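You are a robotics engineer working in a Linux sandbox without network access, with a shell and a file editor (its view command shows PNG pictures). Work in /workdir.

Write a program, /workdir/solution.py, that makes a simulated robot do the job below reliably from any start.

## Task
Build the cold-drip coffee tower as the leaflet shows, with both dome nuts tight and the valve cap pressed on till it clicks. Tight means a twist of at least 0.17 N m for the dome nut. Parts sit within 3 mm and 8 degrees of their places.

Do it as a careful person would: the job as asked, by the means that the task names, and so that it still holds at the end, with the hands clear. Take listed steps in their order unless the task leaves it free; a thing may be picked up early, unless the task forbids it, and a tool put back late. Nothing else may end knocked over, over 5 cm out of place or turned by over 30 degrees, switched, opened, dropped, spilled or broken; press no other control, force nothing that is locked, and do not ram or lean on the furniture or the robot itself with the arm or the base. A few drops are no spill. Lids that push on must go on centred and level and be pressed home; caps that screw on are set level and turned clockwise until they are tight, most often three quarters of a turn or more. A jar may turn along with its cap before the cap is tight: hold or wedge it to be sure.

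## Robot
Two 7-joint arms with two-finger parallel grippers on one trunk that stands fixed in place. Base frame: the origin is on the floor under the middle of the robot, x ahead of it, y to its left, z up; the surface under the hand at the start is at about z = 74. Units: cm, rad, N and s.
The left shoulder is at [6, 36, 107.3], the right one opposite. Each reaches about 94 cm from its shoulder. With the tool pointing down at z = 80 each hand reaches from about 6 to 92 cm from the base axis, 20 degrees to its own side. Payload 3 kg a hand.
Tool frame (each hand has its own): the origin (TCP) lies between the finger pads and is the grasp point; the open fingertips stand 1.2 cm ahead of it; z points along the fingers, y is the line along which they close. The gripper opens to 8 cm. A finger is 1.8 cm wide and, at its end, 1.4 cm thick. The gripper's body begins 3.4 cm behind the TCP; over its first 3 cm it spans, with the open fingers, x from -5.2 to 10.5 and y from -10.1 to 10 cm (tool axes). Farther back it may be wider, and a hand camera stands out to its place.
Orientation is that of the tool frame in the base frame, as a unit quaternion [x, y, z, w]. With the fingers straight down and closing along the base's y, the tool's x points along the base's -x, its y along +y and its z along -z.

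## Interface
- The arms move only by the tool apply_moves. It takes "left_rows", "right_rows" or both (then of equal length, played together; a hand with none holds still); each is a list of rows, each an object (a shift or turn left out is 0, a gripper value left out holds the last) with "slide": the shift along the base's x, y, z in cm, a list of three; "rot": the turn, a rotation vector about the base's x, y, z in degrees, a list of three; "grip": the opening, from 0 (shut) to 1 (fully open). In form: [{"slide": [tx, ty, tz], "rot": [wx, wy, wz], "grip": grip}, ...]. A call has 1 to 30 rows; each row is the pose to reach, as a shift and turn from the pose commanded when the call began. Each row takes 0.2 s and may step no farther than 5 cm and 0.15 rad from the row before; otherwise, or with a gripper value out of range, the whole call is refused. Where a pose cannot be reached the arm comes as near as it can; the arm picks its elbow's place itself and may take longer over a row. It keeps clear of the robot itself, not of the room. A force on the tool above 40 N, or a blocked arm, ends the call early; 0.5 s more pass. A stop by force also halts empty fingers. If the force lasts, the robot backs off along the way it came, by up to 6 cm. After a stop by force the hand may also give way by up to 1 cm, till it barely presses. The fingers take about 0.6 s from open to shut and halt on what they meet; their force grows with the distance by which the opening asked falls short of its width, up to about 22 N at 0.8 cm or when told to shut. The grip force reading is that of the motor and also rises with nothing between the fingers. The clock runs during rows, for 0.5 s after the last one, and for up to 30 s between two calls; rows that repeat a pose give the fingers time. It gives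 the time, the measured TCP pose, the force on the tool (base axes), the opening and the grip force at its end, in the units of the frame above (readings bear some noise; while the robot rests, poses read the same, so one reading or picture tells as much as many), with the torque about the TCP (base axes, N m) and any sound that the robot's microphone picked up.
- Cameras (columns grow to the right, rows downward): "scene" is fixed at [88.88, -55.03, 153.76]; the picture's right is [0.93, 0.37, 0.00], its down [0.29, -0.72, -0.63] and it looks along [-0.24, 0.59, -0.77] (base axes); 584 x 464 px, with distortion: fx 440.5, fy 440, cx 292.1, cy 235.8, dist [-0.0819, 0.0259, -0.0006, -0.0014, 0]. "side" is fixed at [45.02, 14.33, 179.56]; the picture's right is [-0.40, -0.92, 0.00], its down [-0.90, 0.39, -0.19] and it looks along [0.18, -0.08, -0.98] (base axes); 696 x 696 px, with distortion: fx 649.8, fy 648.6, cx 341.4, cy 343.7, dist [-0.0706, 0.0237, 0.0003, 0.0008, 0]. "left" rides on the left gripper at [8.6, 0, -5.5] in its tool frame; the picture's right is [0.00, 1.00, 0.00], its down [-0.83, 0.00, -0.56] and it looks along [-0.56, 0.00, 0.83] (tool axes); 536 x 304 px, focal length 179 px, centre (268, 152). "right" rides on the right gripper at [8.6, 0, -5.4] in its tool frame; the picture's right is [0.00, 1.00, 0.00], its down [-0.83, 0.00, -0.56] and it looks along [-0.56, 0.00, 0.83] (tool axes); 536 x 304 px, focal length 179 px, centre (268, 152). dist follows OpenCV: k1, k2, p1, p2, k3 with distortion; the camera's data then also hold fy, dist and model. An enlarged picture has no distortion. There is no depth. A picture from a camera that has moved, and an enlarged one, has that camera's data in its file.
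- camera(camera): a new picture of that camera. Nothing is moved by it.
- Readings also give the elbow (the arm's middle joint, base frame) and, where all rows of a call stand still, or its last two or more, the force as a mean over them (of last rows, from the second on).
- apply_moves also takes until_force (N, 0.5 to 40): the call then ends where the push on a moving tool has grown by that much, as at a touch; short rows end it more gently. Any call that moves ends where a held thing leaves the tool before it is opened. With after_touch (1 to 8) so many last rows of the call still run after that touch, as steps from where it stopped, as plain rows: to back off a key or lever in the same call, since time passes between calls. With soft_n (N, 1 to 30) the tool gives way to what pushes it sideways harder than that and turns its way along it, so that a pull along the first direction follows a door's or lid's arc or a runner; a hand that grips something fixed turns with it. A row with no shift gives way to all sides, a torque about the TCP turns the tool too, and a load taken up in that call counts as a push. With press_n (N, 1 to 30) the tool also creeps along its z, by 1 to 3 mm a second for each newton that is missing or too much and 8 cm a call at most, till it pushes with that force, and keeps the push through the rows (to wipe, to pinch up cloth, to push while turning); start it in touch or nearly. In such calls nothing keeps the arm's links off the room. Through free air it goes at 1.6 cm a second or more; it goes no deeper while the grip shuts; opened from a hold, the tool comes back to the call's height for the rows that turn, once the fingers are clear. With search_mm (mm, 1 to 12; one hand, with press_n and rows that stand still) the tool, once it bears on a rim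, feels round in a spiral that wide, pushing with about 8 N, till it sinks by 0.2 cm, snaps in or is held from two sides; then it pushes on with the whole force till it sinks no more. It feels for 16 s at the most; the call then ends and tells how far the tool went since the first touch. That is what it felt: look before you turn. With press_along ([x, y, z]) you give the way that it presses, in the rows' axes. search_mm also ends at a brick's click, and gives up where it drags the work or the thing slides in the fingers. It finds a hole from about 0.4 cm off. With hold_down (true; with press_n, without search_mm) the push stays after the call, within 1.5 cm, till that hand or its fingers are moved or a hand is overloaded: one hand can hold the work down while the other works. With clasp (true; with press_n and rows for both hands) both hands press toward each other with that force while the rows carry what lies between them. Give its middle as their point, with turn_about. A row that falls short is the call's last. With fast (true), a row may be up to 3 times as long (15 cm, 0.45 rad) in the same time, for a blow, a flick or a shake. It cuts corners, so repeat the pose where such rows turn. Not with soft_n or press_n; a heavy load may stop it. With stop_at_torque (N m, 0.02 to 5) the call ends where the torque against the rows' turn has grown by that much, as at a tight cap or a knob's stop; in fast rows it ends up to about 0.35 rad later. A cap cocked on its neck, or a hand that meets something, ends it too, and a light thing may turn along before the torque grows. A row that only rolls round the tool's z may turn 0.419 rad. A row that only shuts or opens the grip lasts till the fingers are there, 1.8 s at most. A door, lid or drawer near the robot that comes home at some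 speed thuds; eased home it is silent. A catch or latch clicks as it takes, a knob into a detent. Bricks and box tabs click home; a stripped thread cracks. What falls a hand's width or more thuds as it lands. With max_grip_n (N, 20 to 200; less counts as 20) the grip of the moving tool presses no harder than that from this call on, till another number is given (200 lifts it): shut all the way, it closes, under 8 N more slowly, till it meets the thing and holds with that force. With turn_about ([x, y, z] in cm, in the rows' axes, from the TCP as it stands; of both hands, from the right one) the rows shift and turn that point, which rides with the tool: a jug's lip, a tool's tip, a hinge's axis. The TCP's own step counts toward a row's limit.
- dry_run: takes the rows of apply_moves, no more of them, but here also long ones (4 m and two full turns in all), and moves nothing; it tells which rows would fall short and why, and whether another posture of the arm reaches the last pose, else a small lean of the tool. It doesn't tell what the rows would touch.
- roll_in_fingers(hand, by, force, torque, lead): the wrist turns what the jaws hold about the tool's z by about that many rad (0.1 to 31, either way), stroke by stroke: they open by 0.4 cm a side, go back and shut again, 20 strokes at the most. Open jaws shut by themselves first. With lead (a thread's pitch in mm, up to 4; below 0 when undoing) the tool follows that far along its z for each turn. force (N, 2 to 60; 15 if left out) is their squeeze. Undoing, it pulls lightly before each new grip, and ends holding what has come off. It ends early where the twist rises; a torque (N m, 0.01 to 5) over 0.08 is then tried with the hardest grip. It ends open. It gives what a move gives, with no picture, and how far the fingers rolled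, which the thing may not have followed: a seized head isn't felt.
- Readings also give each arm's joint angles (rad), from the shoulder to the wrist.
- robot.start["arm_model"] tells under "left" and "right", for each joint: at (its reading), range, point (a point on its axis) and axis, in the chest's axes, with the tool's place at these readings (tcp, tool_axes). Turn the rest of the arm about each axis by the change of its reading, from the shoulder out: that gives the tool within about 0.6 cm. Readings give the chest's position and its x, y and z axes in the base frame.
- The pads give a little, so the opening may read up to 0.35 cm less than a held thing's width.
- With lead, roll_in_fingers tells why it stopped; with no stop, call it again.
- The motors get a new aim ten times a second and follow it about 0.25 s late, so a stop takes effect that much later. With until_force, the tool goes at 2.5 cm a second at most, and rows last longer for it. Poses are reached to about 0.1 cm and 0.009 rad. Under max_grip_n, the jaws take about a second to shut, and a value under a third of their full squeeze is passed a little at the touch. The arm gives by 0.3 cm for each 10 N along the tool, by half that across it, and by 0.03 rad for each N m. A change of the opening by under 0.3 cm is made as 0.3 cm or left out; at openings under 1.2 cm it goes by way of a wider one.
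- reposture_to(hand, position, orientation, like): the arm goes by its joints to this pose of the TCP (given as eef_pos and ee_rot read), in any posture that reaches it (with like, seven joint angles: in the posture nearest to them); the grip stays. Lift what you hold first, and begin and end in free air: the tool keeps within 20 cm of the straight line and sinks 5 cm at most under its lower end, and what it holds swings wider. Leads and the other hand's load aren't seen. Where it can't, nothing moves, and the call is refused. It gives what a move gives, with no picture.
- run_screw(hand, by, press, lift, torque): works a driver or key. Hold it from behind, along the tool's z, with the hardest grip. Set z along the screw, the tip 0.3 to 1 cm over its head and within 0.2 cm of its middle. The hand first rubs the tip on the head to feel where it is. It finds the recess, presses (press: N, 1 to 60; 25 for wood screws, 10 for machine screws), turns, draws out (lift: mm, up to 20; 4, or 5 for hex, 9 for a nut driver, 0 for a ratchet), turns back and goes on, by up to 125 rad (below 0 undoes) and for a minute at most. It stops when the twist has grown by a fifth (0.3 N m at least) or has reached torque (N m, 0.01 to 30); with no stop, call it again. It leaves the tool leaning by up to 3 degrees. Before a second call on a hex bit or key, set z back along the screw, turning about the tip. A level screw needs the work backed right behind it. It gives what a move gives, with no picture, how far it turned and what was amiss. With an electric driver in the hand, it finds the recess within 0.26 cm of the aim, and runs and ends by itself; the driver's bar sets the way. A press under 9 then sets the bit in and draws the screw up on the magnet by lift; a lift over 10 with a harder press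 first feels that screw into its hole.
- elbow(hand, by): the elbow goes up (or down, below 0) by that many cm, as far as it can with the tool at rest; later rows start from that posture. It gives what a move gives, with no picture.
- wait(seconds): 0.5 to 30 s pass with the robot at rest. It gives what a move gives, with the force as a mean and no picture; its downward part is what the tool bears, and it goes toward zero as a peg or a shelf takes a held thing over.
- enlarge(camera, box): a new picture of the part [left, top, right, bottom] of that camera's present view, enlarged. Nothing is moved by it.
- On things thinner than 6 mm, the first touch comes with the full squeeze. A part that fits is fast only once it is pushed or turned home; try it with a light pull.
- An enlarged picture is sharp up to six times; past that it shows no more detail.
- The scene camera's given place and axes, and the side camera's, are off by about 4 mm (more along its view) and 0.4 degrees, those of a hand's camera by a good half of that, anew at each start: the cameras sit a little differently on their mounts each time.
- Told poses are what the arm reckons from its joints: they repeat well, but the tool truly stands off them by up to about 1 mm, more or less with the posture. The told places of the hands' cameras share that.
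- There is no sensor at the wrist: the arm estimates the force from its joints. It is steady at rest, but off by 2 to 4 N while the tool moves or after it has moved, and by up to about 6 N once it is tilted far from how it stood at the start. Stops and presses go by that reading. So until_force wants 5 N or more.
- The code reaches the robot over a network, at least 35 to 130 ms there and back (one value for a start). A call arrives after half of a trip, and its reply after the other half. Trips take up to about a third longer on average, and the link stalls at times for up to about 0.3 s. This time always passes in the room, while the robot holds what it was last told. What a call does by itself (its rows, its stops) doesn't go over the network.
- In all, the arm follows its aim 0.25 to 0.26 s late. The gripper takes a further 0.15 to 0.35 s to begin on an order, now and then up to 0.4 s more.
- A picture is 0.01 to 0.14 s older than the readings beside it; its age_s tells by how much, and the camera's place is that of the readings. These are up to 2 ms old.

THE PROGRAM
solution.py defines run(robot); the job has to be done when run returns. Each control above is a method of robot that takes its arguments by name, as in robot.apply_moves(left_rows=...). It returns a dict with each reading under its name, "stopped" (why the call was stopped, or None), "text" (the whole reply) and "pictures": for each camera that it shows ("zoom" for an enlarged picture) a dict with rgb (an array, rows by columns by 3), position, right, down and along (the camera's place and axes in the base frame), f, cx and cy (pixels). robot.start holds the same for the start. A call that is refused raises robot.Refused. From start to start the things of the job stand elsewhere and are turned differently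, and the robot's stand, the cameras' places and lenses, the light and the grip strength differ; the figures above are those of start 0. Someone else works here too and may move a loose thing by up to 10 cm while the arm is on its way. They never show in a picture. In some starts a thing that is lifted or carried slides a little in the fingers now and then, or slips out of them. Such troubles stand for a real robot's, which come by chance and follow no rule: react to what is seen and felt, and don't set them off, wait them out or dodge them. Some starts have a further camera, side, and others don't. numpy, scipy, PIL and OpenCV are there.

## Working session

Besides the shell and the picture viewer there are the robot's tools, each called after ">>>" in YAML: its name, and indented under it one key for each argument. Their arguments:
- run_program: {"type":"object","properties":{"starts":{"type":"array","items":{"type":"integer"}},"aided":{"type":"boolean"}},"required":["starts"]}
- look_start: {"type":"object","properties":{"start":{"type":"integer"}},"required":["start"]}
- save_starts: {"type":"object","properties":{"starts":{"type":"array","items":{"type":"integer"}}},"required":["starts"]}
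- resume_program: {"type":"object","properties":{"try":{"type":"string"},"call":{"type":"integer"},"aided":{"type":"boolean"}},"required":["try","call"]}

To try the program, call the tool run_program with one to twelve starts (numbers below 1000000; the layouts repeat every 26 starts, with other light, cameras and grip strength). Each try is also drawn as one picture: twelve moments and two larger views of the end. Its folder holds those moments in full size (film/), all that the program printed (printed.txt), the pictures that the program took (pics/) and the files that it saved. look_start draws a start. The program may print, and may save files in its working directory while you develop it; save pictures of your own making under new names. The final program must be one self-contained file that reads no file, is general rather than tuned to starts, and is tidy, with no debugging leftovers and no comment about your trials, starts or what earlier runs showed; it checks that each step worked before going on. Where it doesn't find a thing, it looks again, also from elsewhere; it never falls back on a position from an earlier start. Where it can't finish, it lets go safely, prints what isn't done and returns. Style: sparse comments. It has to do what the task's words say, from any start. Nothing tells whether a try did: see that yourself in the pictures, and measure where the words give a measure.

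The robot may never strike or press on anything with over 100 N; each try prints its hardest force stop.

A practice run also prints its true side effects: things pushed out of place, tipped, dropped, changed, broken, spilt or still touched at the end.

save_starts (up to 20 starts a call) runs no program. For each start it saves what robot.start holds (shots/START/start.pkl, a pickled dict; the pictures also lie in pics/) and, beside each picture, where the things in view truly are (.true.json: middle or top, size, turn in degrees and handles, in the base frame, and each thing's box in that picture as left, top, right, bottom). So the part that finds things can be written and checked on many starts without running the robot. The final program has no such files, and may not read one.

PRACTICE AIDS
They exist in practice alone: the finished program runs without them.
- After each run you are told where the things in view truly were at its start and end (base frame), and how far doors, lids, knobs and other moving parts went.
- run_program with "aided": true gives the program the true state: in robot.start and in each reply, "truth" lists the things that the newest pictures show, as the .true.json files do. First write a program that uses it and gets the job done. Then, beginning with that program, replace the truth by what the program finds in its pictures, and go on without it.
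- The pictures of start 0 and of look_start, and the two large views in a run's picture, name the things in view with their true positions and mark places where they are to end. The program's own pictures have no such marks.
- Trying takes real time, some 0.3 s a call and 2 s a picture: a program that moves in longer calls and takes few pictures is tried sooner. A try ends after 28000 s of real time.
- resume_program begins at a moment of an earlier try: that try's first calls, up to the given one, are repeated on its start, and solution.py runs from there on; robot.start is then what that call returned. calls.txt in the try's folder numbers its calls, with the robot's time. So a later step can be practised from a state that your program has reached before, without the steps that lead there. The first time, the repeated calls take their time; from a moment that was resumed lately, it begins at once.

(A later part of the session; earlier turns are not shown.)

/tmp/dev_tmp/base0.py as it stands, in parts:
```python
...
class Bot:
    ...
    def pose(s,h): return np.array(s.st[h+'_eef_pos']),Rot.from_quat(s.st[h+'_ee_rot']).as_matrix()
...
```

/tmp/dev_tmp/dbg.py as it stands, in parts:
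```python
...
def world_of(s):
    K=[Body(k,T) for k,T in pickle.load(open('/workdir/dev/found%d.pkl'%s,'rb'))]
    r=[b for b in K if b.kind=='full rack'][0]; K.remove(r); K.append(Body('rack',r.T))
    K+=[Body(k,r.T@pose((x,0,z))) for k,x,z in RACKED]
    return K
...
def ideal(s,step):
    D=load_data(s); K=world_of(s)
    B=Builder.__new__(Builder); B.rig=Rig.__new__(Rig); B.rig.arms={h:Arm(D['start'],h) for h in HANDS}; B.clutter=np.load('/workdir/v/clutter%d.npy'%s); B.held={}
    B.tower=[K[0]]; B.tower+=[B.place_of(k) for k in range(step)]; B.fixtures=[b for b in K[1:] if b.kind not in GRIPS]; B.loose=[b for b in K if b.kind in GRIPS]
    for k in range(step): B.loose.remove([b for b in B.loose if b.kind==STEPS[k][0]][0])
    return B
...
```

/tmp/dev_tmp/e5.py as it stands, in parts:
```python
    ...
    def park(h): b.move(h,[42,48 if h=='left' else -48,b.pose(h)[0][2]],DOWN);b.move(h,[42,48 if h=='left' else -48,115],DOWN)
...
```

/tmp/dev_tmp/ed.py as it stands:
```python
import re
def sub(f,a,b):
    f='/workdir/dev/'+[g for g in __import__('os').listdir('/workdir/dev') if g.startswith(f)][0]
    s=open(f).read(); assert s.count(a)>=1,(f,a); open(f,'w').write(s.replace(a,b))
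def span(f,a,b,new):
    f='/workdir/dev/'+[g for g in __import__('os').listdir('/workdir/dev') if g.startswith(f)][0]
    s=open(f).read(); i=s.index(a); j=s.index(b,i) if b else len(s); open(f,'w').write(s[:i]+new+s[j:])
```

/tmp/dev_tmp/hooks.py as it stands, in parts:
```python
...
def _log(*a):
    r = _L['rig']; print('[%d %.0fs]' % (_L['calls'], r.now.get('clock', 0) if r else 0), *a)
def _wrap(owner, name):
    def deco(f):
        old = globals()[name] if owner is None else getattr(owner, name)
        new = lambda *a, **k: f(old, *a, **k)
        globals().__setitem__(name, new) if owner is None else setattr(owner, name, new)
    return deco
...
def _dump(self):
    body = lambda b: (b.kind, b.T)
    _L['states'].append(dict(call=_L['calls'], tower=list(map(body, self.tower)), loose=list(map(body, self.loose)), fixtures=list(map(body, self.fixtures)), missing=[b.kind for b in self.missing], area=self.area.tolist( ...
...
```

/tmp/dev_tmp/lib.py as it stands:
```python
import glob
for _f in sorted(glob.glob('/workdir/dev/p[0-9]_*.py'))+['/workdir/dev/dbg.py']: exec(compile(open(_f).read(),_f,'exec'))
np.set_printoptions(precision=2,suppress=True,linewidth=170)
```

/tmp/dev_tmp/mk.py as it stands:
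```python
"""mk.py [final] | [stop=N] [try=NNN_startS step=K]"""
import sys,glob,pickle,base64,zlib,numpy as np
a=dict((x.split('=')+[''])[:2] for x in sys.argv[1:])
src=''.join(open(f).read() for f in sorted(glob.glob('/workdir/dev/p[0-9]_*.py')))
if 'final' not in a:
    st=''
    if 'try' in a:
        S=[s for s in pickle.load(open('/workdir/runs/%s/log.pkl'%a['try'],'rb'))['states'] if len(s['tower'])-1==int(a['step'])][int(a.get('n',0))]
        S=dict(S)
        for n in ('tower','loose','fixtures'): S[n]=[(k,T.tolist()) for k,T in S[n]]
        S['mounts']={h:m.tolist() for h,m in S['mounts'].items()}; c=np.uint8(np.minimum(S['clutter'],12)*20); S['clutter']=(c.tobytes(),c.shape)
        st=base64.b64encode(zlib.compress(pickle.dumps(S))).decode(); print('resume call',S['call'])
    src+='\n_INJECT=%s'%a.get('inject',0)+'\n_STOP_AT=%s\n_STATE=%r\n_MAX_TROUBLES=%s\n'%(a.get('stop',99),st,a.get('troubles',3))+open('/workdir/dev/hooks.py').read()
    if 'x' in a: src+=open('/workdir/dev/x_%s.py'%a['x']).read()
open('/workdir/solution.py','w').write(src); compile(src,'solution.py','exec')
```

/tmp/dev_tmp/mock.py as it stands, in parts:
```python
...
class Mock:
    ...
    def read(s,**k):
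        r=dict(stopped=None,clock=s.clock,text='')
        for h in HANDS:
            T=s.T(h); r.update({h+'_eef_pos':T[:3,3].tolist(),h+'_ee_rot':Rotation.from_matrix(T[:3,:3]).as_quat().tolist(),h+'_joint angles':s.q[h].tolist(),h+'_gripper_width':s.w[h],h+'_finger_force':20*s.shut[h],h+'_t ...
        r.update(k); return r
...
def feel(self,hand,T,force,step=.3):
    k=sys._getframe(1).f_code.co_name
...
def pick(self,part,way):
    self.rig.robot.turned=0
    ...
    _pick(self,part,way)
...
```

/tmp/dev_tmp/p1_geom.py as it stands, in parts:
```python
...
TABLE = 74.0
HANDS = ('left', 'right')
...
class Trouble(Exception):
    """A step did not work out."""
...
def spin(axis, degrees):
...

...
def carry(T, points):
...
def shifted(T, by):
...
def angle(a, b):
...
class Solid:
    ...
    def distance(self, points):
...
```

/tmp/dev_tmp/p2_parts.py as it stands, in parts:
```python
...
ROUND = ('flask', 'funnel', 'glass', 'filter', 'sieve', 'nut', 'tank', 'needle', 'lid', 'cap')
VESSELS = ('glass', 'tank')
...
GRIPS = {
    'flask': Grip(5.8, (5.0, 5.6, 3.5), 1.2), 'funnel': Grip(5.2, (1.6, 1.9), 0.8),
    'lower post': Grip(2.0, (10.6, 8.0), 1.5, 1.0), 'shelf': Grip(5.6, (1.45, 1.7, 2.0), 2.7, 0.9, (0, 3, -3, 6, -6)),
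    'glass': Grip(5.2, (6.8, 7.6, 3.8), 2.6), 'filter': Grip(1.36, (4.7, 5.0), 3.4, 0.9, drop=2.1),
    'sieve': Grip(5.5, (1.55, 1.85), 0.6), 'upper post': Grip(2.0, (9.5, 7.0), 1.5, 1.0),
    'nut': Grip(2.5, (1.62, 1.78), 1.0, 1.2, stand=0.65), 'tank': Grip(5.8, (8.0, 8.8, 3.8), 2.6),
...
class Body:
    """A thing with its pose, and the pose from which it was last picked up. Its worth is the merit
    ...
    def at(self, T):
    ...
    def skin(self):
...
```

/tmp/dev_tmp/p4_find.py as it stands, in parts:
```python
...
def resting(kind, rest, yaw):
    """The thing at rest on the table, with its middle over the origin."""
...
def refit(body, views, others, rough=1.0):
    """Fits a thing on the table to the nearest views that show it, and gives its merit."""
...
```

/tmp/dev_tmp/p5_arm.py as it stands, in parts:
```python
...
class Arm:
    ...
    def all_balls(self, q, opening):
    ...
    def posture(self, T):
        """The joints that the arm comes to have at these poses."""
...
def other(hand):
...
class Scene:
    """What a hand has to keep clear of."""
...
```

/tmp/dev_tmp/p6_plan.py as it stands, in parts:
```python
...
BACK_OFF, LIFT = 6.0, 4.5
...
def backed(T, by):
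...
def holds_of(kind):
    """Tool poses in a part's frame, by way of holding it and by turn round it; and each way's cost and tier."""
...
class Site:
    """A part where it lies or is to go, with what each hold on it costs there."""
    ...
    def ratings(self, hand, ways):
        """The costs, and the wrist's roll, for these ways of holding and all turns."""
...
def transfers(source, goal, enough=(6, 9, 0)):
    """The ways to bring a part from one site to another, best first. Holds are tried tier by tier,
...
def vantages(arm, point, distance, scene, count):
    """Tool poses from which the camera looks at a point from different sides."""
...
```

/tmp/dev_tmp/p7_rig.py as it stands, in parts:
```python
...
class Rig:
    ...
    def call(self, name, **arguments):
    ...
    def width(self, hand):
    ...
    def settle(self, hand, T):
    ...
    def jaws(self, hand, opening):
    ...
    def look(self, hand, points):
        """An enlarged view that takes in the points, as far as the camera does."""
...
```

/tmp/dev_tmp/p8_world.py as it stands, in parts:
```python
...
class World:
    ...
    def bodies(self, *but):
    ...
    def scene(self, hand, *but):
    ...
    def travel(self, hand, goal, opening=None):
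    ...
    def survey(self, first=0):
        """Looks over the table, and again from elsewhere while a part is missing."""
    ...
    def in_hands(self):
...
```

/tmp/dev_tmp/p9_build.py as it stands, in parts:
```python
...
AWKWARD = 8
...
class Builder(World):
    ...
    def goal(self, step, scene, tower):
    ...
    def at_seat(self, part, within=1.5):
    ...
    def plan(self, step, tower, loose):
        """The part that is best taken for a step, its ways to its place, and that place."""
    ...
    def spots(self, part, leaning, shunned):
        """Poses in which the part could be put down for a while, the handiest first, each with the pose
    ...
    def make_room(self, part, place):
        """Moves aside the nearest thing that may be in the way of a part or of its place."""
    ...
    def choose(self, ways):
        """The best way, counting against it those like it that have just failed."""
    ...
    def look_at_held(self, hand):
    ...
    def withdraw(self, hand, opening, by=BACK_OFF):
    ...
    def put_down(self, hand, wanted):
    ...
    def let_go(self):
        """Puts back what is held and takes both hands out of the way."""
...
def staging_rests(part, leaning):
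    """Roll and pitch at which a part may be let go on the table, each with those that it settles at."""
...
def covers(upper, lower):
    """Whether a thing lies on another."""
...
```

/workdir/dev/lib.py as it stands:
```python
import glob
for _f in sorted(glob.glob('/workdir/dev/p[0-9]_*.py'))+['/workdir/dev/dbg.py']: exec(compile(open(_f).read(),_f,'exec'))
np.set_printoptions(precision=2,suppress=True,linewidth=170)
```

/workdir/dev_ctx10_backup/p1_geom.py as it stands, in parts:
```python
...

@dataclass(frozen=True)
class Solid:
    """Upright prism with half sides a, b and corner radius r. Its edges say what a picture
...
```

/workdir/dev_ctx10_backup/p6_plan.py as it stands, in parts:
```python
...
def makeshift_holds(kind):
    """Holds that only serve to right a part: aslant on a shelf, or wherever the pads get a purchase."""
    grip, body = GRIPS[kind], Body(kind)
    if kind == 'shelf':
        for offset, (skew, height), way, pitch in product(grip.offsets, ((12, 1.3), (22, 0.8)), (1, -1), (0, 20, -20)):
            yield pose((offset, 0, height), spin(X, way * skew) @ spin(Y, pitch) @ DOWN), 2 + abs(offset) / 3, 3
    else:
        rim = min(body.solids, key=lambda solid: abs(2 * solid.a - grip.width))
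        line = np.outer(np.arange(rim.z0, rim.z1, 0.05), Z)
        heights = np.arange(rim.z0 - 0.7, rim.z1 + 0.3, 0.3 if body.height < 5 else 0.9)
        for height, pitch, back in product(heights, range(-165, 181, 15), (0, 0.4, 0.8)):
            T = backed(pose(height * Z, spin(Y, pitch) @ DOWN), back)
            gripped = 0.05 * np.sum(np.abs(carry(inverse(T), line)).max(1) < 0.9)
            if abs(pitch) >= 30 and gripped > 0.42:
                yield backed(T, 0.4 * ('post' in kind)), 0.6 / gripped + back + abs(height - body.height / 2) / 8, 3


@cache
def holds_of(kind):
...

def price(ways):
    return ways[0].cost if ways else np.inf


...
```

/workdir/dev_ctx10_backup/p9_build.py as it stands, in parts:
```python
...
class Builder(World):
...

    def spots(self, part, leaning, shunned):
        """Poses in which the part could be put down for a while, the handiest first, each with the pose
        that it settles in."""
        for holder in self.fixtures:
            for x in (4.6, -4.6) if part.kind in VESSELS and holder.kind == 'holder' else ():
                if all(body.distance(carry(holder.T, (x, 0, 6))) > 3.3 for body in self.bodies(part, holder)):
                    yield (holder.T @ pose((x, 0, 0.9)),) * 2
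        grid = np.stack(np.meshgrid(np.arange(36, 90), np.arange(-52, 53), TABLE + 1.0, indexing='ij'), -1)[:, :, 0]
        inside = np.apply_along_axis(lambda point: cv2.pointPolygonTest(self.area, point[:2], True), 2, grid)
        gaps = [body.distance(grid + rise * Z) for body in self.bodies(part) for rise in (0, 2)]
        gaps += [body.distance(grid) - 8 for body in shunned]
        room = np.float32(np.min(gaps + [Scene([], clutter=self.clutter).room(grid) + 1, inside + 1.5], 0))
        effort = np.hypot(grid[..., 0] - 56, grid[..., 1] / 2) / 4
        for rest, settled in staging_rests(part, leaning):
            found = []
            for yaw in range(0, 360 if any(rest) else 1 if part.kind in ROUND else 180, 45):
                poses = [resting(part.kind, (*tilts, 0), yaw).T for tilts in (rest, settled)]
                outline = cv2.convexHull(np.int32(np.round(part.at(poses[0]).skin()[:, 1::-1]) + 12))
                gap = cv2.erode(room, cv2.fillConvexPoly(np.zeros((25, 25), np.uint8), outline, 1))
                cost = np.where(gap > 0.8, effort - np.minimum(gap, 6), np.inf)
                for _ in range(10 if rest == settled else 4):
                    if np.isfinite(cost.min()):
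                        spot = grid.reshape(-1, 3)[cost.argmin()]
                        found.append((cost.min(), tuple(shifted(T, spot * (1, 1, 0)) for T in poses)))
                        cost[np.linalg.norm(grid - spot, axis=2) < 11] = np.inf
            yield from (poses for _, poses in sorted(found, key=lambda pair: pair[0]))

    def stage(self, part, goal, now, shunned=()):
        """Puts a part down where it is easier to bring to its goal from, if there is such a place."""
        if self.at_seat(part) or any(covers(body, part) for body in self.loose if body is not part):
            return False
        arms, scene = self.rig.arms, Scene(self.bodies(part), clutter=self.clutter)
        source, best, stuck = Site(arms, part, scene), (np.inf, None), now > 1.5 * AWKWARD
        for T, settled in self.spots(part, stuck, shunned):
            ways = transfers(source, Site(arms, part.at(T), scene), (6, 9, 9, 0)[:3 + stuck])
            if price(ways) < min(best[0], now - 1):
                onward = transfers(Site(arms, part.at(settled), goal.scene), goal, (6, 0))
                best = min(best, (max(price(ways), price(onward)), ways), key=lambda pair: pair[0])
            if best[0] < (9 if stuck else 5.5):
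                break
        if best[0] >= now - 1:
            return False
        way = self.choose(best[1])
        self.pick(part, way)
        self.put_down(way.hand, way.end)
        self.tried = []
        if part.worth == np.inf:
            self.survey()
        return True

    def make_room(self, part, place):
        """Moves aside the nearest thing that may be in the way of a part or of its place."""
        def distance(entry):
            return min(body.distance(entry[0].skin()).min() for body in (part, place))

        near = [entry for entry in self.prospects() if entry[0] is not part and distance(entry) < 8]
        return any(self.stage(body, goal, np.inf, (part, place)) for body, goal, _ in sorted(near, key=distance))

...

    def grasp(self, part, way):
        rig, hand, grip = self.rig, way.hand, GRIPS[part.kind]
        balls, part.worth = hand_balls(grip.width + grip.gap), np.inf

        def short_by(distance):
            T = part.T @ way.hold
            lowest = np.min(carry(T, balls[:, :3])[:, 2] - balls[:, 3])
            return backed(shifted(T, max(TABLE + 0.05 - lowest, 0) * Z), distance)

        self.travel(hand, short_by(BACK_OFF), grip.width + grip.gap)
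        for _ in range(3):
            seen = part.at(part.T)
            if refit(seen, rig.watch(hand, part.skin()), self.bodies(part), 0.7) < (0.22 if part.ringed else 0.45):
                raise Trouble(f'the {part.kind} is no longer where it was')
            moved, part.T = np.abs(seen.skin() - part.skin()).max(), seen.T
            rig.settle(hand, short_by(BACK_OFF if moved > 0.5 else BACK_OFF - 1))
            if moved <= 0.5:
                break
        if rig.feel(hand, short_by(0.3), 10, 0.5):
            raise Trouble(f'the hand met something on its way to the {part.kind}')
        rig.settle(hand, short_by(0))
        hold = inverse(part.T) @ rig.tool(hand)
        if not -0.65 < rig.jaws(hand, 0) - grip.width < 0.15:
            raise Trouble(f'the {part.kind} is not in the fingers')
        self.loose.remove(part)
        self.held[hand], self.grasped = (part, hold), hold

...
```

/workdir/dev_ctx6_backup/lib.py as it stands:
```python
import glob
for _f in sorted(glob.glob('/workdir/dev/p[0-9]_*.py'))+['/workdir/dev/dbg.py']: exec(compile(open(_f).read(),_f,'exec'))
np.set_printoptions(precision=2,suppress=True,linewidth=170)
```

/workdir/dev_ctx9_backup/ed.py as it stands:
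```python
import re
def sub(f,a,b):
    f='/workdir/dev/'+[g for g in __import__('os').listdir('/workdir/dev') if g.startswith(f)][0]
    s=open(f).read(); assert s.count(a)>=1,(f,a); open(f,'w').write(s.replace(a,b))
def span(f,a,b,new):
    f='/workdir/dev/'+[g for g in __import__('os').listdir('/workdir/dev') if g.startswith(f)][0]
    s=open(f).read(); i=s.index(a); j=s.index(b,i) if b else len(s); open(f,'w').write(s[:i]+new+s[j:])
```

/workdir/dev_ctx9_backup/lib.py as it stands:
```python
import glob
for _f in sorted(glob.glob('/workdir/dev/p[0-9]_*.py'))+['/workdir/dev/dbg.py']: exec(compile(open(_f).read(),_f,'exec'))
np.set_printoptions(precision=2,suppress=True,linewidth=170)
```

```bash
cd /workdir && export OMP_NUM_THREADS=1 OPENBLAS_NUM_THREADS=1 && cat > /tmp/e.py <<'E'
exec(open('/workdir/dev/ed.py').read())
sub('p6',"""                yield backed(T, 0.4 * ('post' in kind)), 0.6 / gripped + back + abs(height - body.height / 2) / 8, 3
""","""                yield backed(T, 0.4 * ('post' in kind)), 0.6 / gripped + back + abs(height - body.height / 2) / 8, 3
        if body.height < 2:
            yield pose((body.height - 1.33) * Z), 1.0, 3
""")
sub('p6',"""@dataclass
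class Transfer:""","""class MidAir(Site):
    \"\"\"A part that one hand holds out for the other to take.\"\"\"

    def __init__(self, arms, part, scene, giver, hold):
        super().__init__(arms, part, scene, 0.0)
        self.giver, self.hold = giver, hold
        self.balls = arms[giver].all_balls(arms[giver].posture((part.T @ hold)[None])[0], GRIPS[part.kind].width)

    def rate(self, hand, ways, scene):
        cost, roll = super().rate(hand, ways, Scene(scene.bodies, self.balls))
        return np.array([cost / 3 + (np.inf if hand == self.giver else 0), roll])


def meeting(arms, part, scene, giver, hold):
    \"\"\"Where a hand best holds out a part, with its top toward the other hand.\"\"\"
    poses = np.array([pose(place, spin(X, 90 * arms[giver].side) @ spin(Z, roll))
                      for place in product((52, 62), (0, 14, -14), (90, 100, 112, 124)) for roll in range(0, 360, 45)])
    costs, q = arms[giver].rate(poses @ hold, scene, GRIPS[part.kind].width, 0.0, BACK_OFF, 2.0, sight=False)
    costs += poses[:, 2, 3] / 30 + np.abs(q - arms[giver].home_joints).max(1) / 2
    usual = np.flatnonzero(holds_of(part.kind)[2] == 0)
    sites = (MidAir(arms, part.at(poses[k]), scene, giver, hold) for k in np.argsort(costs) if np.isfinite(costs[k]))
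    return next((site for site in sites if site.ratings(other(giver), usual)[0].min() < 3.5), None)


@dataclass
class Transfer:""")
span('p9',"    def stage(self, part","    def make_room(",'''    def stopover(self, source, goal, now, shunned=(), leaning=False):
        """The ways to a spot on the table from which a part is brought to its goal at less cost than now."""
        arms, part, best = self.rig.arms, source.part, (now - 1, [])
        others = [body for body in source.scene.bodies if body is not part]
        for T, settled in self.spots(part.kind, others, leaning, shunned):
            ways = transfers(source, Site(arms, part.at(T), source.scene), (6, 9, 9, 0)[:3 + leaning])
            if price(ways) < best[0]:
                onward = transfers(Site(arms, part.at(settled), goal.scene), goal, (6, 0))
                best = min(best, (max(price(ways), price(onward)), ways), key=lambda pair: pair[0])
            if best[1] and best[0] < (9 if now > 1.5 * AWKWARD else 5.5):
                break
        return best[1]

    def stage(self, part, goal, now, shunned=()):
        """Puts a part down where it is easier to bring to its goal from, if there is such a place."""
        if self.at_seat(part) or any(covers(body, part) for body in self.loose if body is not part):
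            return False
        source = Site(self.rig.arms, part, Scene(self.bodies(part), clutter=self.clutter))
        ways = self.stopover(source, goal, now, shunned, now > 1.5 * AWKWARD)
        if ways:
            way = self.choose(ways)
            self.pick(part, way)
        else:
            way = now == np.inf and self.hand_over(part, source, goal, shunned)
        if way:
            self.put_down(way.hand, way.end)
            self.tried = []
            if part.worth == np.inf:
                self.survey()
        return bool(way)

    def hand_over(self, part, source, goal, shunned):
        """Picks up a part that lies the wrong way up and passes it to the other hand. Gives that hand's way."""
        rig, grip = self.rig, GRIPS[part.kind]
        for first in pickups(source) if angle(part.T[:3, 2], Z) > 45 else ():
            site = meeting(rig.arms, part, source.scene, first.hand, first.hold)
            ways = site and self.stopover(site, goal, np.inf, shunned)
            if ways:
                break
        else:
            return None
        self.pick(part, self.choose([first]))
        self.pass_on(site, ways[0])
        return ways[0]

    def pass_on(self, site, way):
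        rig, grip = self.rig, GRIPS[site.part.kind]
        self.travel(site.giver, site.part.T @ site.hold)
        self.travel(way.hand, backed(site.part.T @ way.hold, BACK_OFF), grip.width + grip.gap)
        self.look_at_held(site.giver)
        T = self.in_hands()[0].T @ way.hold
        rig.settle(way.hand, backed(T, BACK_OFF - 2))
        if rig.feel(way.hand, T, 10, 0.5):
            raise Trouble(f'the hand met something on its way to the {site.part.kind}')
        rig.settle(way.hand, T)
        self.close_on(way.hand, site.part)
        self.held[way.hand], self.grasped = (self.held.pop(site.giver)[0], way.hold), way.hold
        self.withdraw(site.giver, grip.width + grip.gap)
        self.park(site.giver)

''')
sub('p9',"""        if not -0.65 < rig.jaws(hand, 0) - grip.width < 0.15:
            raise Trouble(f'the {part.kind} is not in the fingers')
        self.loose.remove(part)""","""        self.close_on(hand, part)
        self.loose.remove(part)""")
sub('p9',"""    def grasp(self, part, way):""","""    def close_on(self, hand, part):
        if not -0.65 < self.rig.jaws(hand, 0) - GRIPS[part.kind].width < 0.15:
            raise Trouble(f'the {part.kind} is not in the fingers')

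    def grasp(self, part, way):""")
span('p9',"    def spots(self","    def stopover(",'''    def spots(self, kind, others, leaning, shunned):
        """Poses in which a part could be put down for a while, the handiest first, each with the pose
        that it settles in."""
        for holder in self.fixtures:
            for x in (4.6, -4.6) if kind in VESSELS and holder.kind == 'holder' else ():
                if all(body.distance(carry(holder.T, (x, 0, 6))) > 3.3 for body in others if body is not holder):
                    yield (holder.T @ pose((x, 0, 0.9)),) * 2
        grid = np.stack(np.meshgrid(np.arange(36, 90), np.arange(-52, 53), TABLE + 1.0, indexing='ij'), -1)[:, :, 0]
        inside = np.apply_along_axis(lambda point: cv2.pointPolygonTest(self.area, point[:2], True), 2, grid)
        gaps = [body.distance(grid + rise * Z) for body in others for rise in (0, 2)]
        gaps += [body.distance(grid) - 8 for body in shunned]
        room = np.float32(np.min(gaps + [Scene([], clutter=self.clutter).room(grid) + 1, inside + 1.5], 0))
        effort = np.hypot(grid[..., 0] - 56, grid[..., 1] / 2) / 4
        for rest, settled in staging_rests(Body(kind), leaning):
            found = []
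            for yaw in range(0, 360 if any(rest) else 1 if kind in ROUND else 180, 45):
                poses = [resting(kind, (*tilts, 0), yaw).T for tilts in (rest, settled)]
                outline = cv2.convexHull(np.int32(np.round(Body(kind, poses[0]).skin()[:, 1::-1]) + 12))
                gap = cv2.erode(room, cv2.fillConvexPoly(np.zeros((25, 25), np.uint8), outline, 1))
                cost = np.where(gap > 0.8, effort - np.minimum(gap, 6), np.inf)
                for _ in range(10 if rest == settled else 4):
                    if np.isfinite(cost.min()):
                        spot = grid.reshape(-1, 3)[cost.argmin()]
                        found.append((cost.min(), tuple(shifted(T, spot * (1, 1, 0)) for T in poses)))
                        cost[np.linalg.norm(grid - spot, axis=2) < 11] = np.inf
            yield from (poses for _, poses in sorted(found, key=lambda pair: pair[0]))

''')
sub('p9',"""        others = [body for body in source.scene.bodies if body is not part]
        for T, settled in self.spots(part.kind, others, leaning, shunned):""","""        for T, settled in self.spots(part.kind, source.scene.bodies, leaning, shunned):""")
sub('p9',"""        rig, grip = self.rig, GRIPS[part.kind]
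        for first in pickups(source) if angle(part.T[:3, 2], Z) > 45 else ():
            site = meeting(rig.arms,""","""        for first in pickups(source) if angle(part.T[:3, 2], Z) > 45 else ():
            site = meeting(self.rig.arms,""")
sub('p6',"""def price(ways):""","""def pickups(source):
    \"\"\"The few best ways for each hand just to lift a part, best first.\"\"\"
    (holds, own, _), found = holds_of(source.part.kind), []
    for hand in HANDS:
        cost = source.ratings(hand, np.arange(len(holds)))[0] + own[:, None]
        found += [Transfer(cost[k].min(), hand, k, holds[k, cost[k].argmin()], source.part.T)
                  for k in np.argsort(cost.min(1))[:3]]
    return sorted((way for way in found if np.isfinite(way.cost)), key=lambda way: way.cost)


def price(ways):""")
E
python3 /tmp/e.py; grep -n "spots(" dev/*.py | cut -c1-140; cat dev/mock.py | head -80; cat dev/t18.py | head -30
```

```text
dev/p9_build.py:76:    def spots(self, kind, others, leaning, shunned):
dev/p9_build.py:106:        for T, settled in self.spots(part.kind, source.scene.bodies, leaning, shunned):
dev/t19.py:9:    for T,settled in B.spots(part,True,()):
"""kinematic mock: whole executive without vision"""
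exec(open('/workdir/dev/lib.py').read())
import traceback
VERB='-v' in sys.argv
class Mock:
    class Refused(Exception): pass
    def __init__(s,D):
        s.start=dict(D['start']); s.A={h:Arm(s.start,h) for h in HANDS}; s.q={h:np.array(s.start[h+'_joint angles']) for h in HANDS}; s.w={h:8. for h in HANDS}; s.clock=0; s.b=None; s.notes=[]; s.turned=0; s.shut=dict(left=0,right=0)
        s.start.update(s.read())
    def T(s,h): return s.A[h].chain(s.q[h][None])[0][0]
    def read(s,**k):
        r=dict(stopped=None,clock=s.clock,text='')
        for h in HANDS:
            T=s.T(h); r.update({h+'_eef_pos':T[:3,3].tolist(),h+'_ee_rot':Rotation.from_matrix(T[:3,:3]).as_quat().tolist(),h+'_joint angles':s.q[h].tolist(),h+'_gripper_width':s.w[h],h+'_finger_force':20*s.shut[h],h+'_torque':[0,0,(.3 if h==s.turner else -.3) if s.turned>2100 and s.w[s.turner]<3 else 0] if s.turned else [0,0,0]})
        r.update(k); return r
    def camera(s,camera):
        T=s.T(camera); R=T[:3,:3]
        return dict(pictures={camera:dict(rgb=np.zeros((304,536,3)),position=carry(T,CAMERA_AT),right=R@Y,down=R@np.cross(CAMERA_AXIS,Y),along=R@CAMERA_AXIS,f=179.3,cx=268.,cy=152.)})
    def enlarge(s,camera,box): return dict(pictures=dict(zoom=dict(s.camera(camera)['pictures'][camera],rgb=np.zeros((4,4,3)))))
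    def wait(s,seconds): s.clock+=seconds; return s.read()
    def reposture_to(s,hand,position,orientation,like): s.q[hand]=np.array(like); s.clock+=3; s.notes.append('R'); return s.read()
    def apply_moves(s,left_rows=None,right_rows=None,**o):
        for h,rows in(('left',left_rows),('right',right_rows)):
            if not rows: continue
            assert len(rows)<=30
            T0=last=s.T(h)
            for i,r in enumerate(rows):
                T=pose(T0[:3,3]+r.get('slide',0),Rotation.from_rotvec(r.get('rot',[0,0,0]),degrees=True).as_matrix()@T0[:3,:3]); d,w=difference(last,T); last=T
                assert np.linalg.norm(d)<=5 and np.linalg.norm(w)<=.15,(d,w)
                s.q[h]=s.A[h].follow(T[None],s.q[h][None],4)[0]
                if 'grip' in r:
                    s.w[h]=r['grip']*8; s.shut[h]=r['grip']==0
                    if r['grip']==0: s.w[h]=s.expect(h)
                if 'stop_at_torque' in o:
                    s.turned+=np.degrees(np.linalg.norm(w)); s.turner=h
                    if s.turned>2340: return s.read(stopped='asked')
            e=np.linalg.norm(difference(s.T(h),T)[0])
            if e>.2: s.notes.append('short %.1f'%e)
            s.clock+=(.2*len(rows)+.6)/(2 if left_rows and right_rows else 1)
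        return s.read(heard='snap')
    def expect(s,h):
        p=s.T(h)[:3,3]
        if s.turned and h==s.turner and p[2]>100: return 2.45
        b=min(s.b.loose+s.b.tower,key=lambda b:b.distance(p)); return GRIPS[b.kind].width-.05
fit=lambda *a,**k:.6
refit=lambda *a,**k:.9
Rig.panorama=lambda self,hand:View(self.enlarge(hand,[0,0,1,1]))
Rig.look=lambda self,hand,p:View(self.enlarge(hand,[0,0,1,1]))
calibrate=lambda b,v,o:(np.eye(4),.6)
_feel=Rig.feel
def feel(self,hand,T,force,step=.3):
    k=sys._getframe(1).f_code.co_name
    return k=='insert' and force==8 and (_feel(self,hand,shifted(T,(self.robot.b.held[hand][0].kind!='filter')*.8*Z),force,step) or True) or _feel(self,hand,shifted(T,{'insert':0 if self.robot.b.held[hand][0].kind=='filter' else 0,'put_down':T[2,3]*0+sys._getframe(1).f_locals.get('deepest',0)}[k]*Z) if k in('insert','put_down') else T,force,step) or k=='put_down'
Rig.feel=feel
def th(self,hand,views): self.held[hand][0].T=self.in_hands()[0].T
World.track_held=th
_pick=Builder.pick
def pick(self,part,way):
    self.rig.robot.turned=0
    if VERB or way.cost>7 or np.linalg.norm(way.end[:2,3]-self.tower[0].T[:2,3])>8 or part.kind=='nut': self.rig.robot.notes.append('%s %s%s'%(part.kind,describe(way,part),' STAGE' if np.linalg.norm(way.end[:2,3]-self.tower[0].T[:2,3])>8 else ''))
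    _pick(self,part,way)
Builder.pick=pick
_ft=Builder.free_turn
def ft(self,*a):
    r=_ft(self,*a); self.rig.robot.notes.append('t%d'%r); return r
Builder.free_turn=ft
LAST=['']
def init(self,*a): LAST[0]=a[0]+' '+'>'.join(f.name for f in traceback.extract_stack()[-6:-1])
Trouble.__init__=init
class Stop(BaseException): pass
_co=Builder.carry_on
def carry_on(self,n):
    try: _co(self,n)
    except Trouble: raise Stop(LAST[0])
    except Exception: raise Stop(traceback.format_exc()[-500:])
_route=Arm.route; ROUTES=[]
def route(self,*a):
    ROUTES.append((self,)+a); pickle.dump(ROUTES,open('/workdir/v/routes%d.pkl'%s,'wb')); return _route(self,*a)
if '-r' in sys.argv or os.environ.get('ROUTES'): Arm.route=route
Builder.carry_on=carry_on
"""mock planning from a logged state: t18.py run:step:n ..."""
exec(open('/workdir/dev/mock.py').read())
_pd=Builder.put_down
def pd(self,hand,end):
    part=self.held[hand][0]; _pd(self,hand,end); part.worth=.9
    if part.height<5: part.T=shifted(resting(part.kind,(0,0,0),yaw_of(part.T)).T,part.centre*(1,1,0))
Builder.put_down=pd
for a in sys.argv[1:]:
    run,step,n=a.split(':'); step=int(step); s=int(run.split('start')[1])%26; S=builder_of(run,step,int(n))
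    D=load_data(s if s<20 else 0); D['start'].update([x for x in load_log(run)['states']][0]['start']); M=Mock(D); B=M.b=Builder(M); t=time.time()
    B.tower,B.loose,B.fixtures,B.clutter,B.area=S.tower,S.loose,S.fixtures,S.clutter,S.area
    for h in HANDS: M.q[h]=M.A[h].home_joints.copy()
    B.rig.now.update(M.read()); res='ok '
    try: B.do_step(step)
    except Trouble: res='BAD '+LAST[0][:30]
    except Exception: res='BUG '+traceback.format_exc()[-500:]
    print(a,res,'%.0fs'%(time.time()-t),' | '.join(x for x in M.notes if x!='R' and not x[1:].isdigit()),flush=True)
```

```bash
cd /workdir && export OMP_NUM_THREADS=1 OPENBLAS_NUM_THREADS=1 && cat > dev/x_flip.py <<'E'

def _upset(self, part):
    """turns a part upside-down by a hand-over and puts it down on a free spot"""
    arms, scene = self.rig.arms, Scene(self.bodies(part), clutter=self.clutter)
    H, own, tiers = holds_of(part.kind); source = Site(arms, part, scene)
    good = np.flatnonzero(tiers == 0)[:1]; firsts = []
    for h in HANDS:
        c = source.ratings(h, good)[0][0]; firsts.append(Transfer(c.min(), h, 0, H[0, c.argmin()], part.T))
    for first in sorted(firsts, key=lambda w: w.cost):
        if not np.isfinite(first.cost): continue
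        g = first.hand
        P = np.array([pose(p, spin(X, -90 * arms[g].side) @ spin(Z, r)) for p in product((52, 62), (0, 14, -14), (90, 100, 112)) for r in range(0, 360, 45)])
        c, q = arms[g].rate(P @ first.hold, scene, 4, 0., BACK_OFF, 2., sight=False); c += P[:, 2, 3] / 30 + np.abs(q - arms[g].home_joints).max(1) / 2
        for k in np.argsort(c)[:4]:
            site = MidAir(arms, part.at(P[k]), scene, g, first.hold)
            for T, _ in list(self.spots(part.kind, scene.bodies, False, ()))[:4]:
                end = shifted(resting(part.kind, (0, 180, 0), 0).T, T[:3, 3] * (1, 1, 0))
                ways = transfers(site, Site(arms, part.at(end), scene), (0, 0, 0, 0))
                if price(ways) < 9:
                    self.pick(part, first); self.pass_on(site, ways[0]); self.put_down(ways[0].hand, ways[0].end); return True
@_wrap(Builder, 'pass_on')
def _(old, self, site, way):
    _log('  PASS', site.part.kind, site.giver, site.part.centre, 'cost %.1f' % way.cost, way.hold[:3, 3], int(angle(way.hold[:3, 2], -Z)))
    if _FILM: self.rig.call('camera', camera='scene')
    return old(self, site, way)
@_wrap(Builder, 'close_on')
def _(old, self, hand, part):
    try: old(self, hand, part)
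    finally:
        if self.held:
            n = self.rig.now; _log('    closed', self.rig.width(hand), n['left_wrist_force'], n['right_wrist_force'])
            if _FILM: self.rig.call('camera', camera='scene'); self.rig.call('camera', camera=hand)
_FILM = True
_build = Builder.build
def _flips(self):
    self.survey(); _dump(self); done = []
    for kind in ('nut', 'cap', 'lid', 'funnel', 'sieve'):
        part = [p for p in self.loose if p.kind == kind][0]
        try:
            if _upset(self, part):
                done.append(part); _log('UPSET', kind, part.centre, part.worth)
                for hand in HANDS if part.radius < 2 else ():
                    for T in vantages(self.rig.arms[hand], part.centre, 13, self.scene(hand), 2):
                        self.travel(hand, T); refit(part.at(part.T), [self.rig.look(hand, part.skin())], self.bodies(part))
                    self.park(hand)
            else: _log('no upset', kind)
        except Trouble: self.let_go()
    _dump(self)
    for part in done: part.worth = np.inf; part.T = shifted(resting(part.kind, (0, 0, 0), 0).T, part.centre * (1, 1, 0) + (3, 3, 0))
    self.survey(); _dump(self)
    for part in done: _log('FOUND', part.kind, part.centre, int(angle(part.T[:3, 2], Z)), part.worth)
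    if _STOP_AT > 0: _build(self)
Builder.build = _flips
E
cat > /tmp/a.py <<'E'
exec(open('/workdir/dev/lib.py').read())
for step,kind in ((12,'nut'),(16,'cap'),(15,'lid'),(1,'funnel'),(7,'sieve')):
  for s in (0,8,13):
    B=ideal(s,step); B.tried=[]; feet=np.vstack([b.skin() for b in world_of(s) if b.kind!='leaflet']); B.area=cv2.convexHull(np.float32(feet[:,:2]))
    part=[p for p in B.loose if p.kind==kind][0]; part.T=shifted(resting(kind,(0,180,0),0).T,part.centre*(1,1,0))
    B.pick=lambda p,w:print('   pick',w.hand,round(w.cost,1),w.hold[:3,3],end=' '); B.pass_on=lambda site,w:print('pass',site.part.centre,round(w.cost,1),w.hold[:3,3],int(angle(w.hold[:3,2],-Z)),end=' '); B.put_down=lambda h,e:print('down',e[:3,3],int(angle(e[:3,2],Z)),end=' ')
    t=time.time(); part,ways,goal=B.plan(step,B.tower,B.loose); print(s,kind,price(ways),end=''); print(B.stage(part,goal,price(ways)),'%.0fs'%(time.time()-t))
E
python3 /tmp/a.py
```

```text
0 nut inf   pick left 1.3 [ 0.    0.   -0.06] pass [52.  13.1 90. ] 3.5 [0.   0.   1.62] 10 down [56.    8.   73.96] 0 True 3s
8 nut inf   pick right 1.3 [ 0.    0.   -0.06] pass [ 62.  -13.1  90. ] 4.4 [0.   0.   1.62] 10 down [ 54.   -22.    73.96] 0 True 5s
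13 nut inf   pick left 1.3 [ 0.    0.   -0.06] pass [52.  13.1 90. ] 4.4 [0.   0.   1.62] 20 down [56.    2.   73.96] 0 True 2s
0 cap inf   pick right 1.4 [ 0.   0.  -0.1] pass [ 52.  -13.1  90. ] 4.5 [0.   0.   1.75] 0 down [53. -2. 74.] 0 True 2s
8 cap inf   pick left 1.4 [ 0.   0.  -0.1] pass [62.  13.1 90. ] 4.4 [0.   0.   1.75] 20 down [56. -0. 74.] 0 True 2s
13 cap inf   pick left 4.2 [ 0.   0.  -0.4] pass [52.  -0.9 90. ] 4.8 [0.   0.   1.75] 20 down [56.  2. 74.] 0 True 1s
0 lid inf   pick left 2.5 [0.   0.   0.27] pass [52.  13.2 90. ] 3.6 [0.   0.   1.95] 0 down [56. 10. 74.] 0 True 1s
8 lid inf   pick left 2.5 [0.   0.   0.27] pass [62.  13.2 90. ] 4.3 [0.   0.   1.95] 20 down [58.  0. 74.] 0 True 1s
13 lid inf   pick left 2.5 [0.   0.   0.27] pass [52.  13.2 90. ] 3.6 [0.   0.   1.95] 20 down [56.  4. 74.] 0 True 1s
0 funnel inf   pick left 2.5 [0.   0.   0.29] pass [52.   13.19 90.  ] 3.7 [0.  0.  1.6] 0 down [56. 10. 74.] 0 True 1s
8 funnel inf   pick right 2.5 [0.   0.   0.29] pass [ 62.   -13.19  90.  ] 3.5 [0.  0.  1.6] 0 down [65.  8. 74.] 0 True 1s
13 funnel inf   pick right 2.5 [0.   0.   0.29] pass [ 52.   -13.19  90.  ] 3.2 [0.  0.  1.6] 0 down [55. 13. 74.] 0 True 1s
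0 sieve inf   pick left 2.5 [0.   0.   0.13] pass [52.   13.27 90.  ] 3.2 [0.   0.   1.85] 10 down [56. 10. 74.] 0 True 1s
8 sieve inf   pick left 2.5 [0.   0.   0.13] pass [62.   13.27 90.  ] 3.9 [0.   0.   1.85] 10 down [61.  3. 74.] 0 True 1s
13 sieve inf   pick right 6.4 [ 0.   0.  -0.1] pass [62.   14.73 90.  ] 3.7 [0.   0.   1.85] 10 down [56.  4. 74.] 0 True 1s
```

```bash
cd /workdir && python3 dev/mk.py x=flip stop=0 troubles=8
```

```text
(no output)
```

>>> run_program:
  starts: [0,2,13,15]
  aided: true

```text
start 0: the program ran to its end; ended at 662 s after 442 calls; force stops 0; side effects: none; picture: runs/032_start0/film.png
truly, at the start (base frame, cm): tower base middle [70.5, -0.6, 76.1], turned 21.0 degrees; lower post middle [77.8, -12.9, 81.8], turned -91.0 degrees; upper post middle [77.6, -22.1, 81.1], turned -91.0 degrees; tower shelf middle [57.0, -25.2, 76.0], turned -97.0 degrees; lower post middle [77.7, -17.5, 81.8], turned -91.0 degrees; upper post middle [77.5, -26.7, 81.1], turned -91.0 degrees; tower shelf middle [65.9, -26.3, 76.0], turned -97.0 degrees; coffee flask middle [47.3, 14.9, 77.9], turned 23.0 degrees; flask funnel middle [57.4, 24.4, 74.8], turned 174.0 degrees; brew glass middle [89.7, 31.2, 78.2], turned 161.0 degrees; water tank middle [60.9, 38.9, 78.8], turned 109.0 degrees; filter disc middle [53.1, -8.9, 76.2], turned -58.0 degrees; drip sieve middle [69.2, 12.7, 74.7], turned 142.0 degrees; valve needle middle [77.4, -31.4, 79.8], turned -91.0 degrees; tank lid middle [76.4, 40.6, 74.8], turned 73.0 degrees; dome nut middle [45.7, 6.3, 74.9], turned -2.0 degrees
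truly, at the end (base frame, cm): tower base middle [70.5, -0.6, 76.1], turned 21.0 degrees; lower post middle [77.8, -12.9, 81.8], turned -91.0 degrees; upper post middle [77.6, -22.1, 81.1], turned -91.0 degrees; tower shelf middle [57.0, -25.2, 76.0], turned -97.0 degrees; lower post middle [77.7, -17.5, 81.8], turned -91.0 degrees; upper post middle [77.5, -26.7, 81.1], turned -91.0 degrees; tower shelf middle [65.9, -26.3, 76.0], turned -97.0 degrees; coffee flask middle [47.3, 14.9, 77.9], turned 23.0 degrees; flask funnel middle [50.0, 7.1, 74.8], turned -100.0 degrees; brew glass middle [89.7, 31.2, 78.2], turned 161.0 degrees; water tank middle [60.9, 38.9, 78.8], turned 109.0 degrees; filter disc middle [53.1, -8.9, 76.2], turned -58.0 degrees; drip sieve middle [60.0, 27.1, 74.7], turned 68.0 degrees; valve needle middle [77.4, -31.4, 79.8], turned -91.0 degrees; tank lid middle [59.9, 15.0, 74.8], turned 97.0 degrees; dome nut middle [57.1, 8.0, 74.9], turned 137.0 degrees
                                                                                                                                                                                                                                                                                                                                                                                                                                                                                                                                                                                                                                                                                                                                                                                                                                                                                                                                                                                                                                                                                                                                                                                                                                                                                                                                                                                                                                                      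                                                                                                                                                                                                                                                                                                                                                                                                                                                                                                                                                                                                                                                                                                                                                                                                                                                                                                                                                                                                                                                                                                             
[442 662s] END tower 0 real 558

start 2: the program ran to its end; ended at 557 s after 383 calls; force stops 0; side effects: none; picture: runs/032_start2/film.png
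truly, at the start (base frame, cm): tower base middle [68.0, -3.4, 76.1], turned 8.0 degrees; lower post middle [74.7, -19.5, 81.8], turned -97.0 degrees; upper post middle [73.6, -28.6, 81.1], turned -97.0 degrees; tower shelf middle [48.9, -28.2, 76.0], turned -76.0 degrees; lower post middle [74.1, -24.0, 81.8], turned -97.0 degrees; upper post middle [73.0, -33.1, 81.1], turned -97.0 degrees; tower shelf middle [59.5, -27.3, 76.0], turned -82.0 degrees; coffee flask middle [58.9, 21.9, 77.9], turned -152.0 degrees; flask funnel middle [56.7, 9.0, 74.8], turned -153.0 degrees; brew glass middle [71.0, 36.0, 78.2], turned -16.0 degrees; water tank middle [44.1, 16.4, 78.8], turned 52.0 degrees; filter disc middle [42.5, -13.3, 76.2], turned -153.0 degrees; drip sieve middle [49.9, 26.3, 74.7], turned 80.0 degrees; valve needle middle [72.3, -37.8, 79.8], turned -97.0 degrees; tank lid middle [46.2, 0.5, 74.8], turned -66.0 degrees; dome nut middle [53.4, -13.0, 74.9], turned 112.0 degrees
truly, at the end (base frame, cm): tower base middle [68.0, -3.4, 76.1], turned 8.0 degrees; lower post middle [74.7, -19.5, 81.8], turned -97.0 degrees; upper post middle [73.6, -28.6, 81.1], turned -97.0 degrees; tower shelf middle [48.9, -28.2, 76.0], turned -76.0 degrees; lower post middle [74.1, -24.0, 81.8], turned -97.0 degrees; upper post middle [73.0, -33.1, 81.1], turned -97.0 degrees; tower shelf middle [59.5, -27.3, 76.0], turned -82.0 degrees; coffee flask middle [58.9, 21.9, 77.9], turned -152.0 degrees; flask funnel middle [58.0, 10.0, 74.8], turned -57.0 degrees; brew glass middle [71.0, 36.0, 78.2], turned -16.0 degrees; water tank middle [44.1, 16.4, 78.8], turned 52.0 degrees; filter disc middle [42.5, -13.3, 76.2], turned -153.0 degrees; drip sieve middle [50.7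, 11.0, 74.7], turned 146.0 degrees; valve needle middle [72.3, -37.8, 79.8], turned -97.0 degrees; tank lid middle [48.9, 1.9, 74.8], turned -172.0 degrees; dome nut middle [53.4, -13.0, 74.9], turned 112.0 degrees
                                                                                                                                                                                                                                                                                                                                                                                                                                                                                                                                                                                                                                                                                                                                                                                                                                                                                                                                                                                                                                                                                                                                                                                                                                                                                                                                                                                                                                                                                                                                                                                                                                                                                                                                                                                                                                                                                                                                                                                                                                                                                                                                                                                                                                                                        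                                                                                                                                                                                                                                                                                           
[383 557s] END tower 0 real 624

start 13: the program ran to its end; ended at 663 s after 452 calls; force stops 0; side effects: none; picture: runs/032_start13/film.png
truly, at the start (base frame, cm): tower base middle [60.5, -15.1, 76.1], turned -90.0 degrees; lower post middle [78.6, -26.7, 81.8], turned -95.0 degrees; upper post middle [77.7, -35.9, 81.1], turned -95.0 degrees; tower shelf middle [56.1, -42.0, 75.8], turned -94.0 degrees; lower post middle [78.1, -31.3, 81.8], turned -95.0 degrees; upper post middle [77.3, -40.5, 81.1], turned -95.0 degrees; tower shelf middle [65.5, -36.6, 76.0], turned -93.0 degrees; coffee flask middle [48.0, 7.6, 77.9], turned -73.0 degrees; flask funnel middle [51.8, 16.5, 74.8], turned 58.0 degrees; brew glass middle [59.4, 2.9, 78.2], turned -149.0 degrees; water tank middle [80.9, -2.9, 78.8], turned -179.0 degrees; filter disc middle [46.2, -34.1, 76.2], turned 133.0 degrees; drip sieve middle [80.2, -15.1, 74.7], turned 13.0 degrees; valve needle middle [76.9, -45.1, 79.8], turned -95.0 degrees; tank lid middle [66.0, 19.9, 74.8], turned 14.0 degrees; dome nut middle [47.7, -47.8, 74.9], turned -67.0 degrees
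truly, at the end (base frame, cm): tower base middle [60.5, -15.1, 76.1], turned -90.0 degrees; lower post middle [78.6, -26.7, 81.8], turned -95.0 degrees; upper post middle [77.7, -35.9, 81.1], turned -95.0 degrees; tower shelf middle [56.1, -42.0, 75.8], turned -94.0 degrees; lower post middle [78.1, -31.3, 81.8], turned -95.0 degrees; upper post middle [77.3, -40.5, 81.1], turned -95.0 degrees; tower shelf middle [65.5, -36.6, 76.0], turned -93.0 degrees; coffee flask middle [48.0, 7.6, 77.9], turned -73.0 degrees; flask funnel middle [54.0, 15.0, 74.8], turned -57.0 degrees; brew glass middle [59.4, 2.9, 78.2], turned -149.0 degrees; water tank middle [80.9, -2.9, 78.8], turned -179.0 degrees; filter disc middle [46.2, -34.1, 76.2], turned 133.0 degrees; drip sieve middle [74.8, -14.1, 74.7], turned -103.0 degrees; valve needle middle [76.9, -45.1, 79.8], turned -95.0 degrees; tank lid middle [64.8, 17.0, 74.8], turned -160.0 degrees; dome nut middle [51.1, -1.0, 74.9], turned -82.0 degrees
                                                                                                                                                                                                                                                                                                                                                                                                                                                                                                                                                                                                                                                                                                                                                                                                                                                                                                                                                                                                                                                                                                                                                                                                                                                                                                                                                                                                                                            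                                                                                                                                                                                                                                                                                                                                                                                                                                                                                                                                                                                                                                                                                                                                                                                                                                                                                                                                                                                                                                                                                                                       
[452 663s] END tower 0 real 573

start 15: the program ran to its end; ended at 627 s after 421 calls; force stops 0; side effects: none; picture: runs/032_start15/film.png
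truly, at the start (base frame, cm): tower base middle [47.1, -3.7, 76.1], turned -77.0 degrees; lower post middle [74.3, -25.9, 81.8], turned -88.0 degrees; upper post middle [74.6, -35.1, 81.1], turned -88.0 degrees; tower shelf middle [48.1, -49.5, 74.6], turned 27.0 degrees; lower post middle [74.5, -30.5, 81.8], turned -88.0 degrees; upper post middle [74.7, -39.7, 81.1], turned -88.0 degrees; tower shelf middle [57.5, -32.4, 75.9], turned -5.0 degrees; coffee flask middle [60.1, 12.3, 77.9], turned 19.0 degrees; flask funnel middle [59.5, 21.2, 74.8], turned -141.0 degrees; brew glass middle [73.4, 26.1, 78.2], turned 103.0 degrees; water tank middle [65.6, -6.4, 78.8], turned -130.0 degrees; filter disc middle [60.9, -18.4, 76.2], turned -158.0 degrees; drip sieve middle [77.5, -12.8, 74.7], turned 128.0 degrees; valve needle middle [74.9, -44.4, 79.8], turned -88.0 degrees; tank lid middle [49.5, 22.9, 74.8], turned 148.0 degrees; dome nut middle [50.3, -18.4, 74.9], turned -68.0 degrees
truly, at the end (base frame, cm): 
                                                                                                                                                                                                                                                                                                                                                                                                                                                                                                                                                                                                                                                                                                                                                                                                                                                                                                                                                                                                                                                                                                                                                                                                                                                                                                                                                                                                       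                                                                                                                                                                                                                                                                                                                                                                                                                                                                                                                                                                                                                                                                                                                                                                                                                                                                                                                                                                                                                                                                                                                                                            
[421 627s] END tower 0 real 600
```

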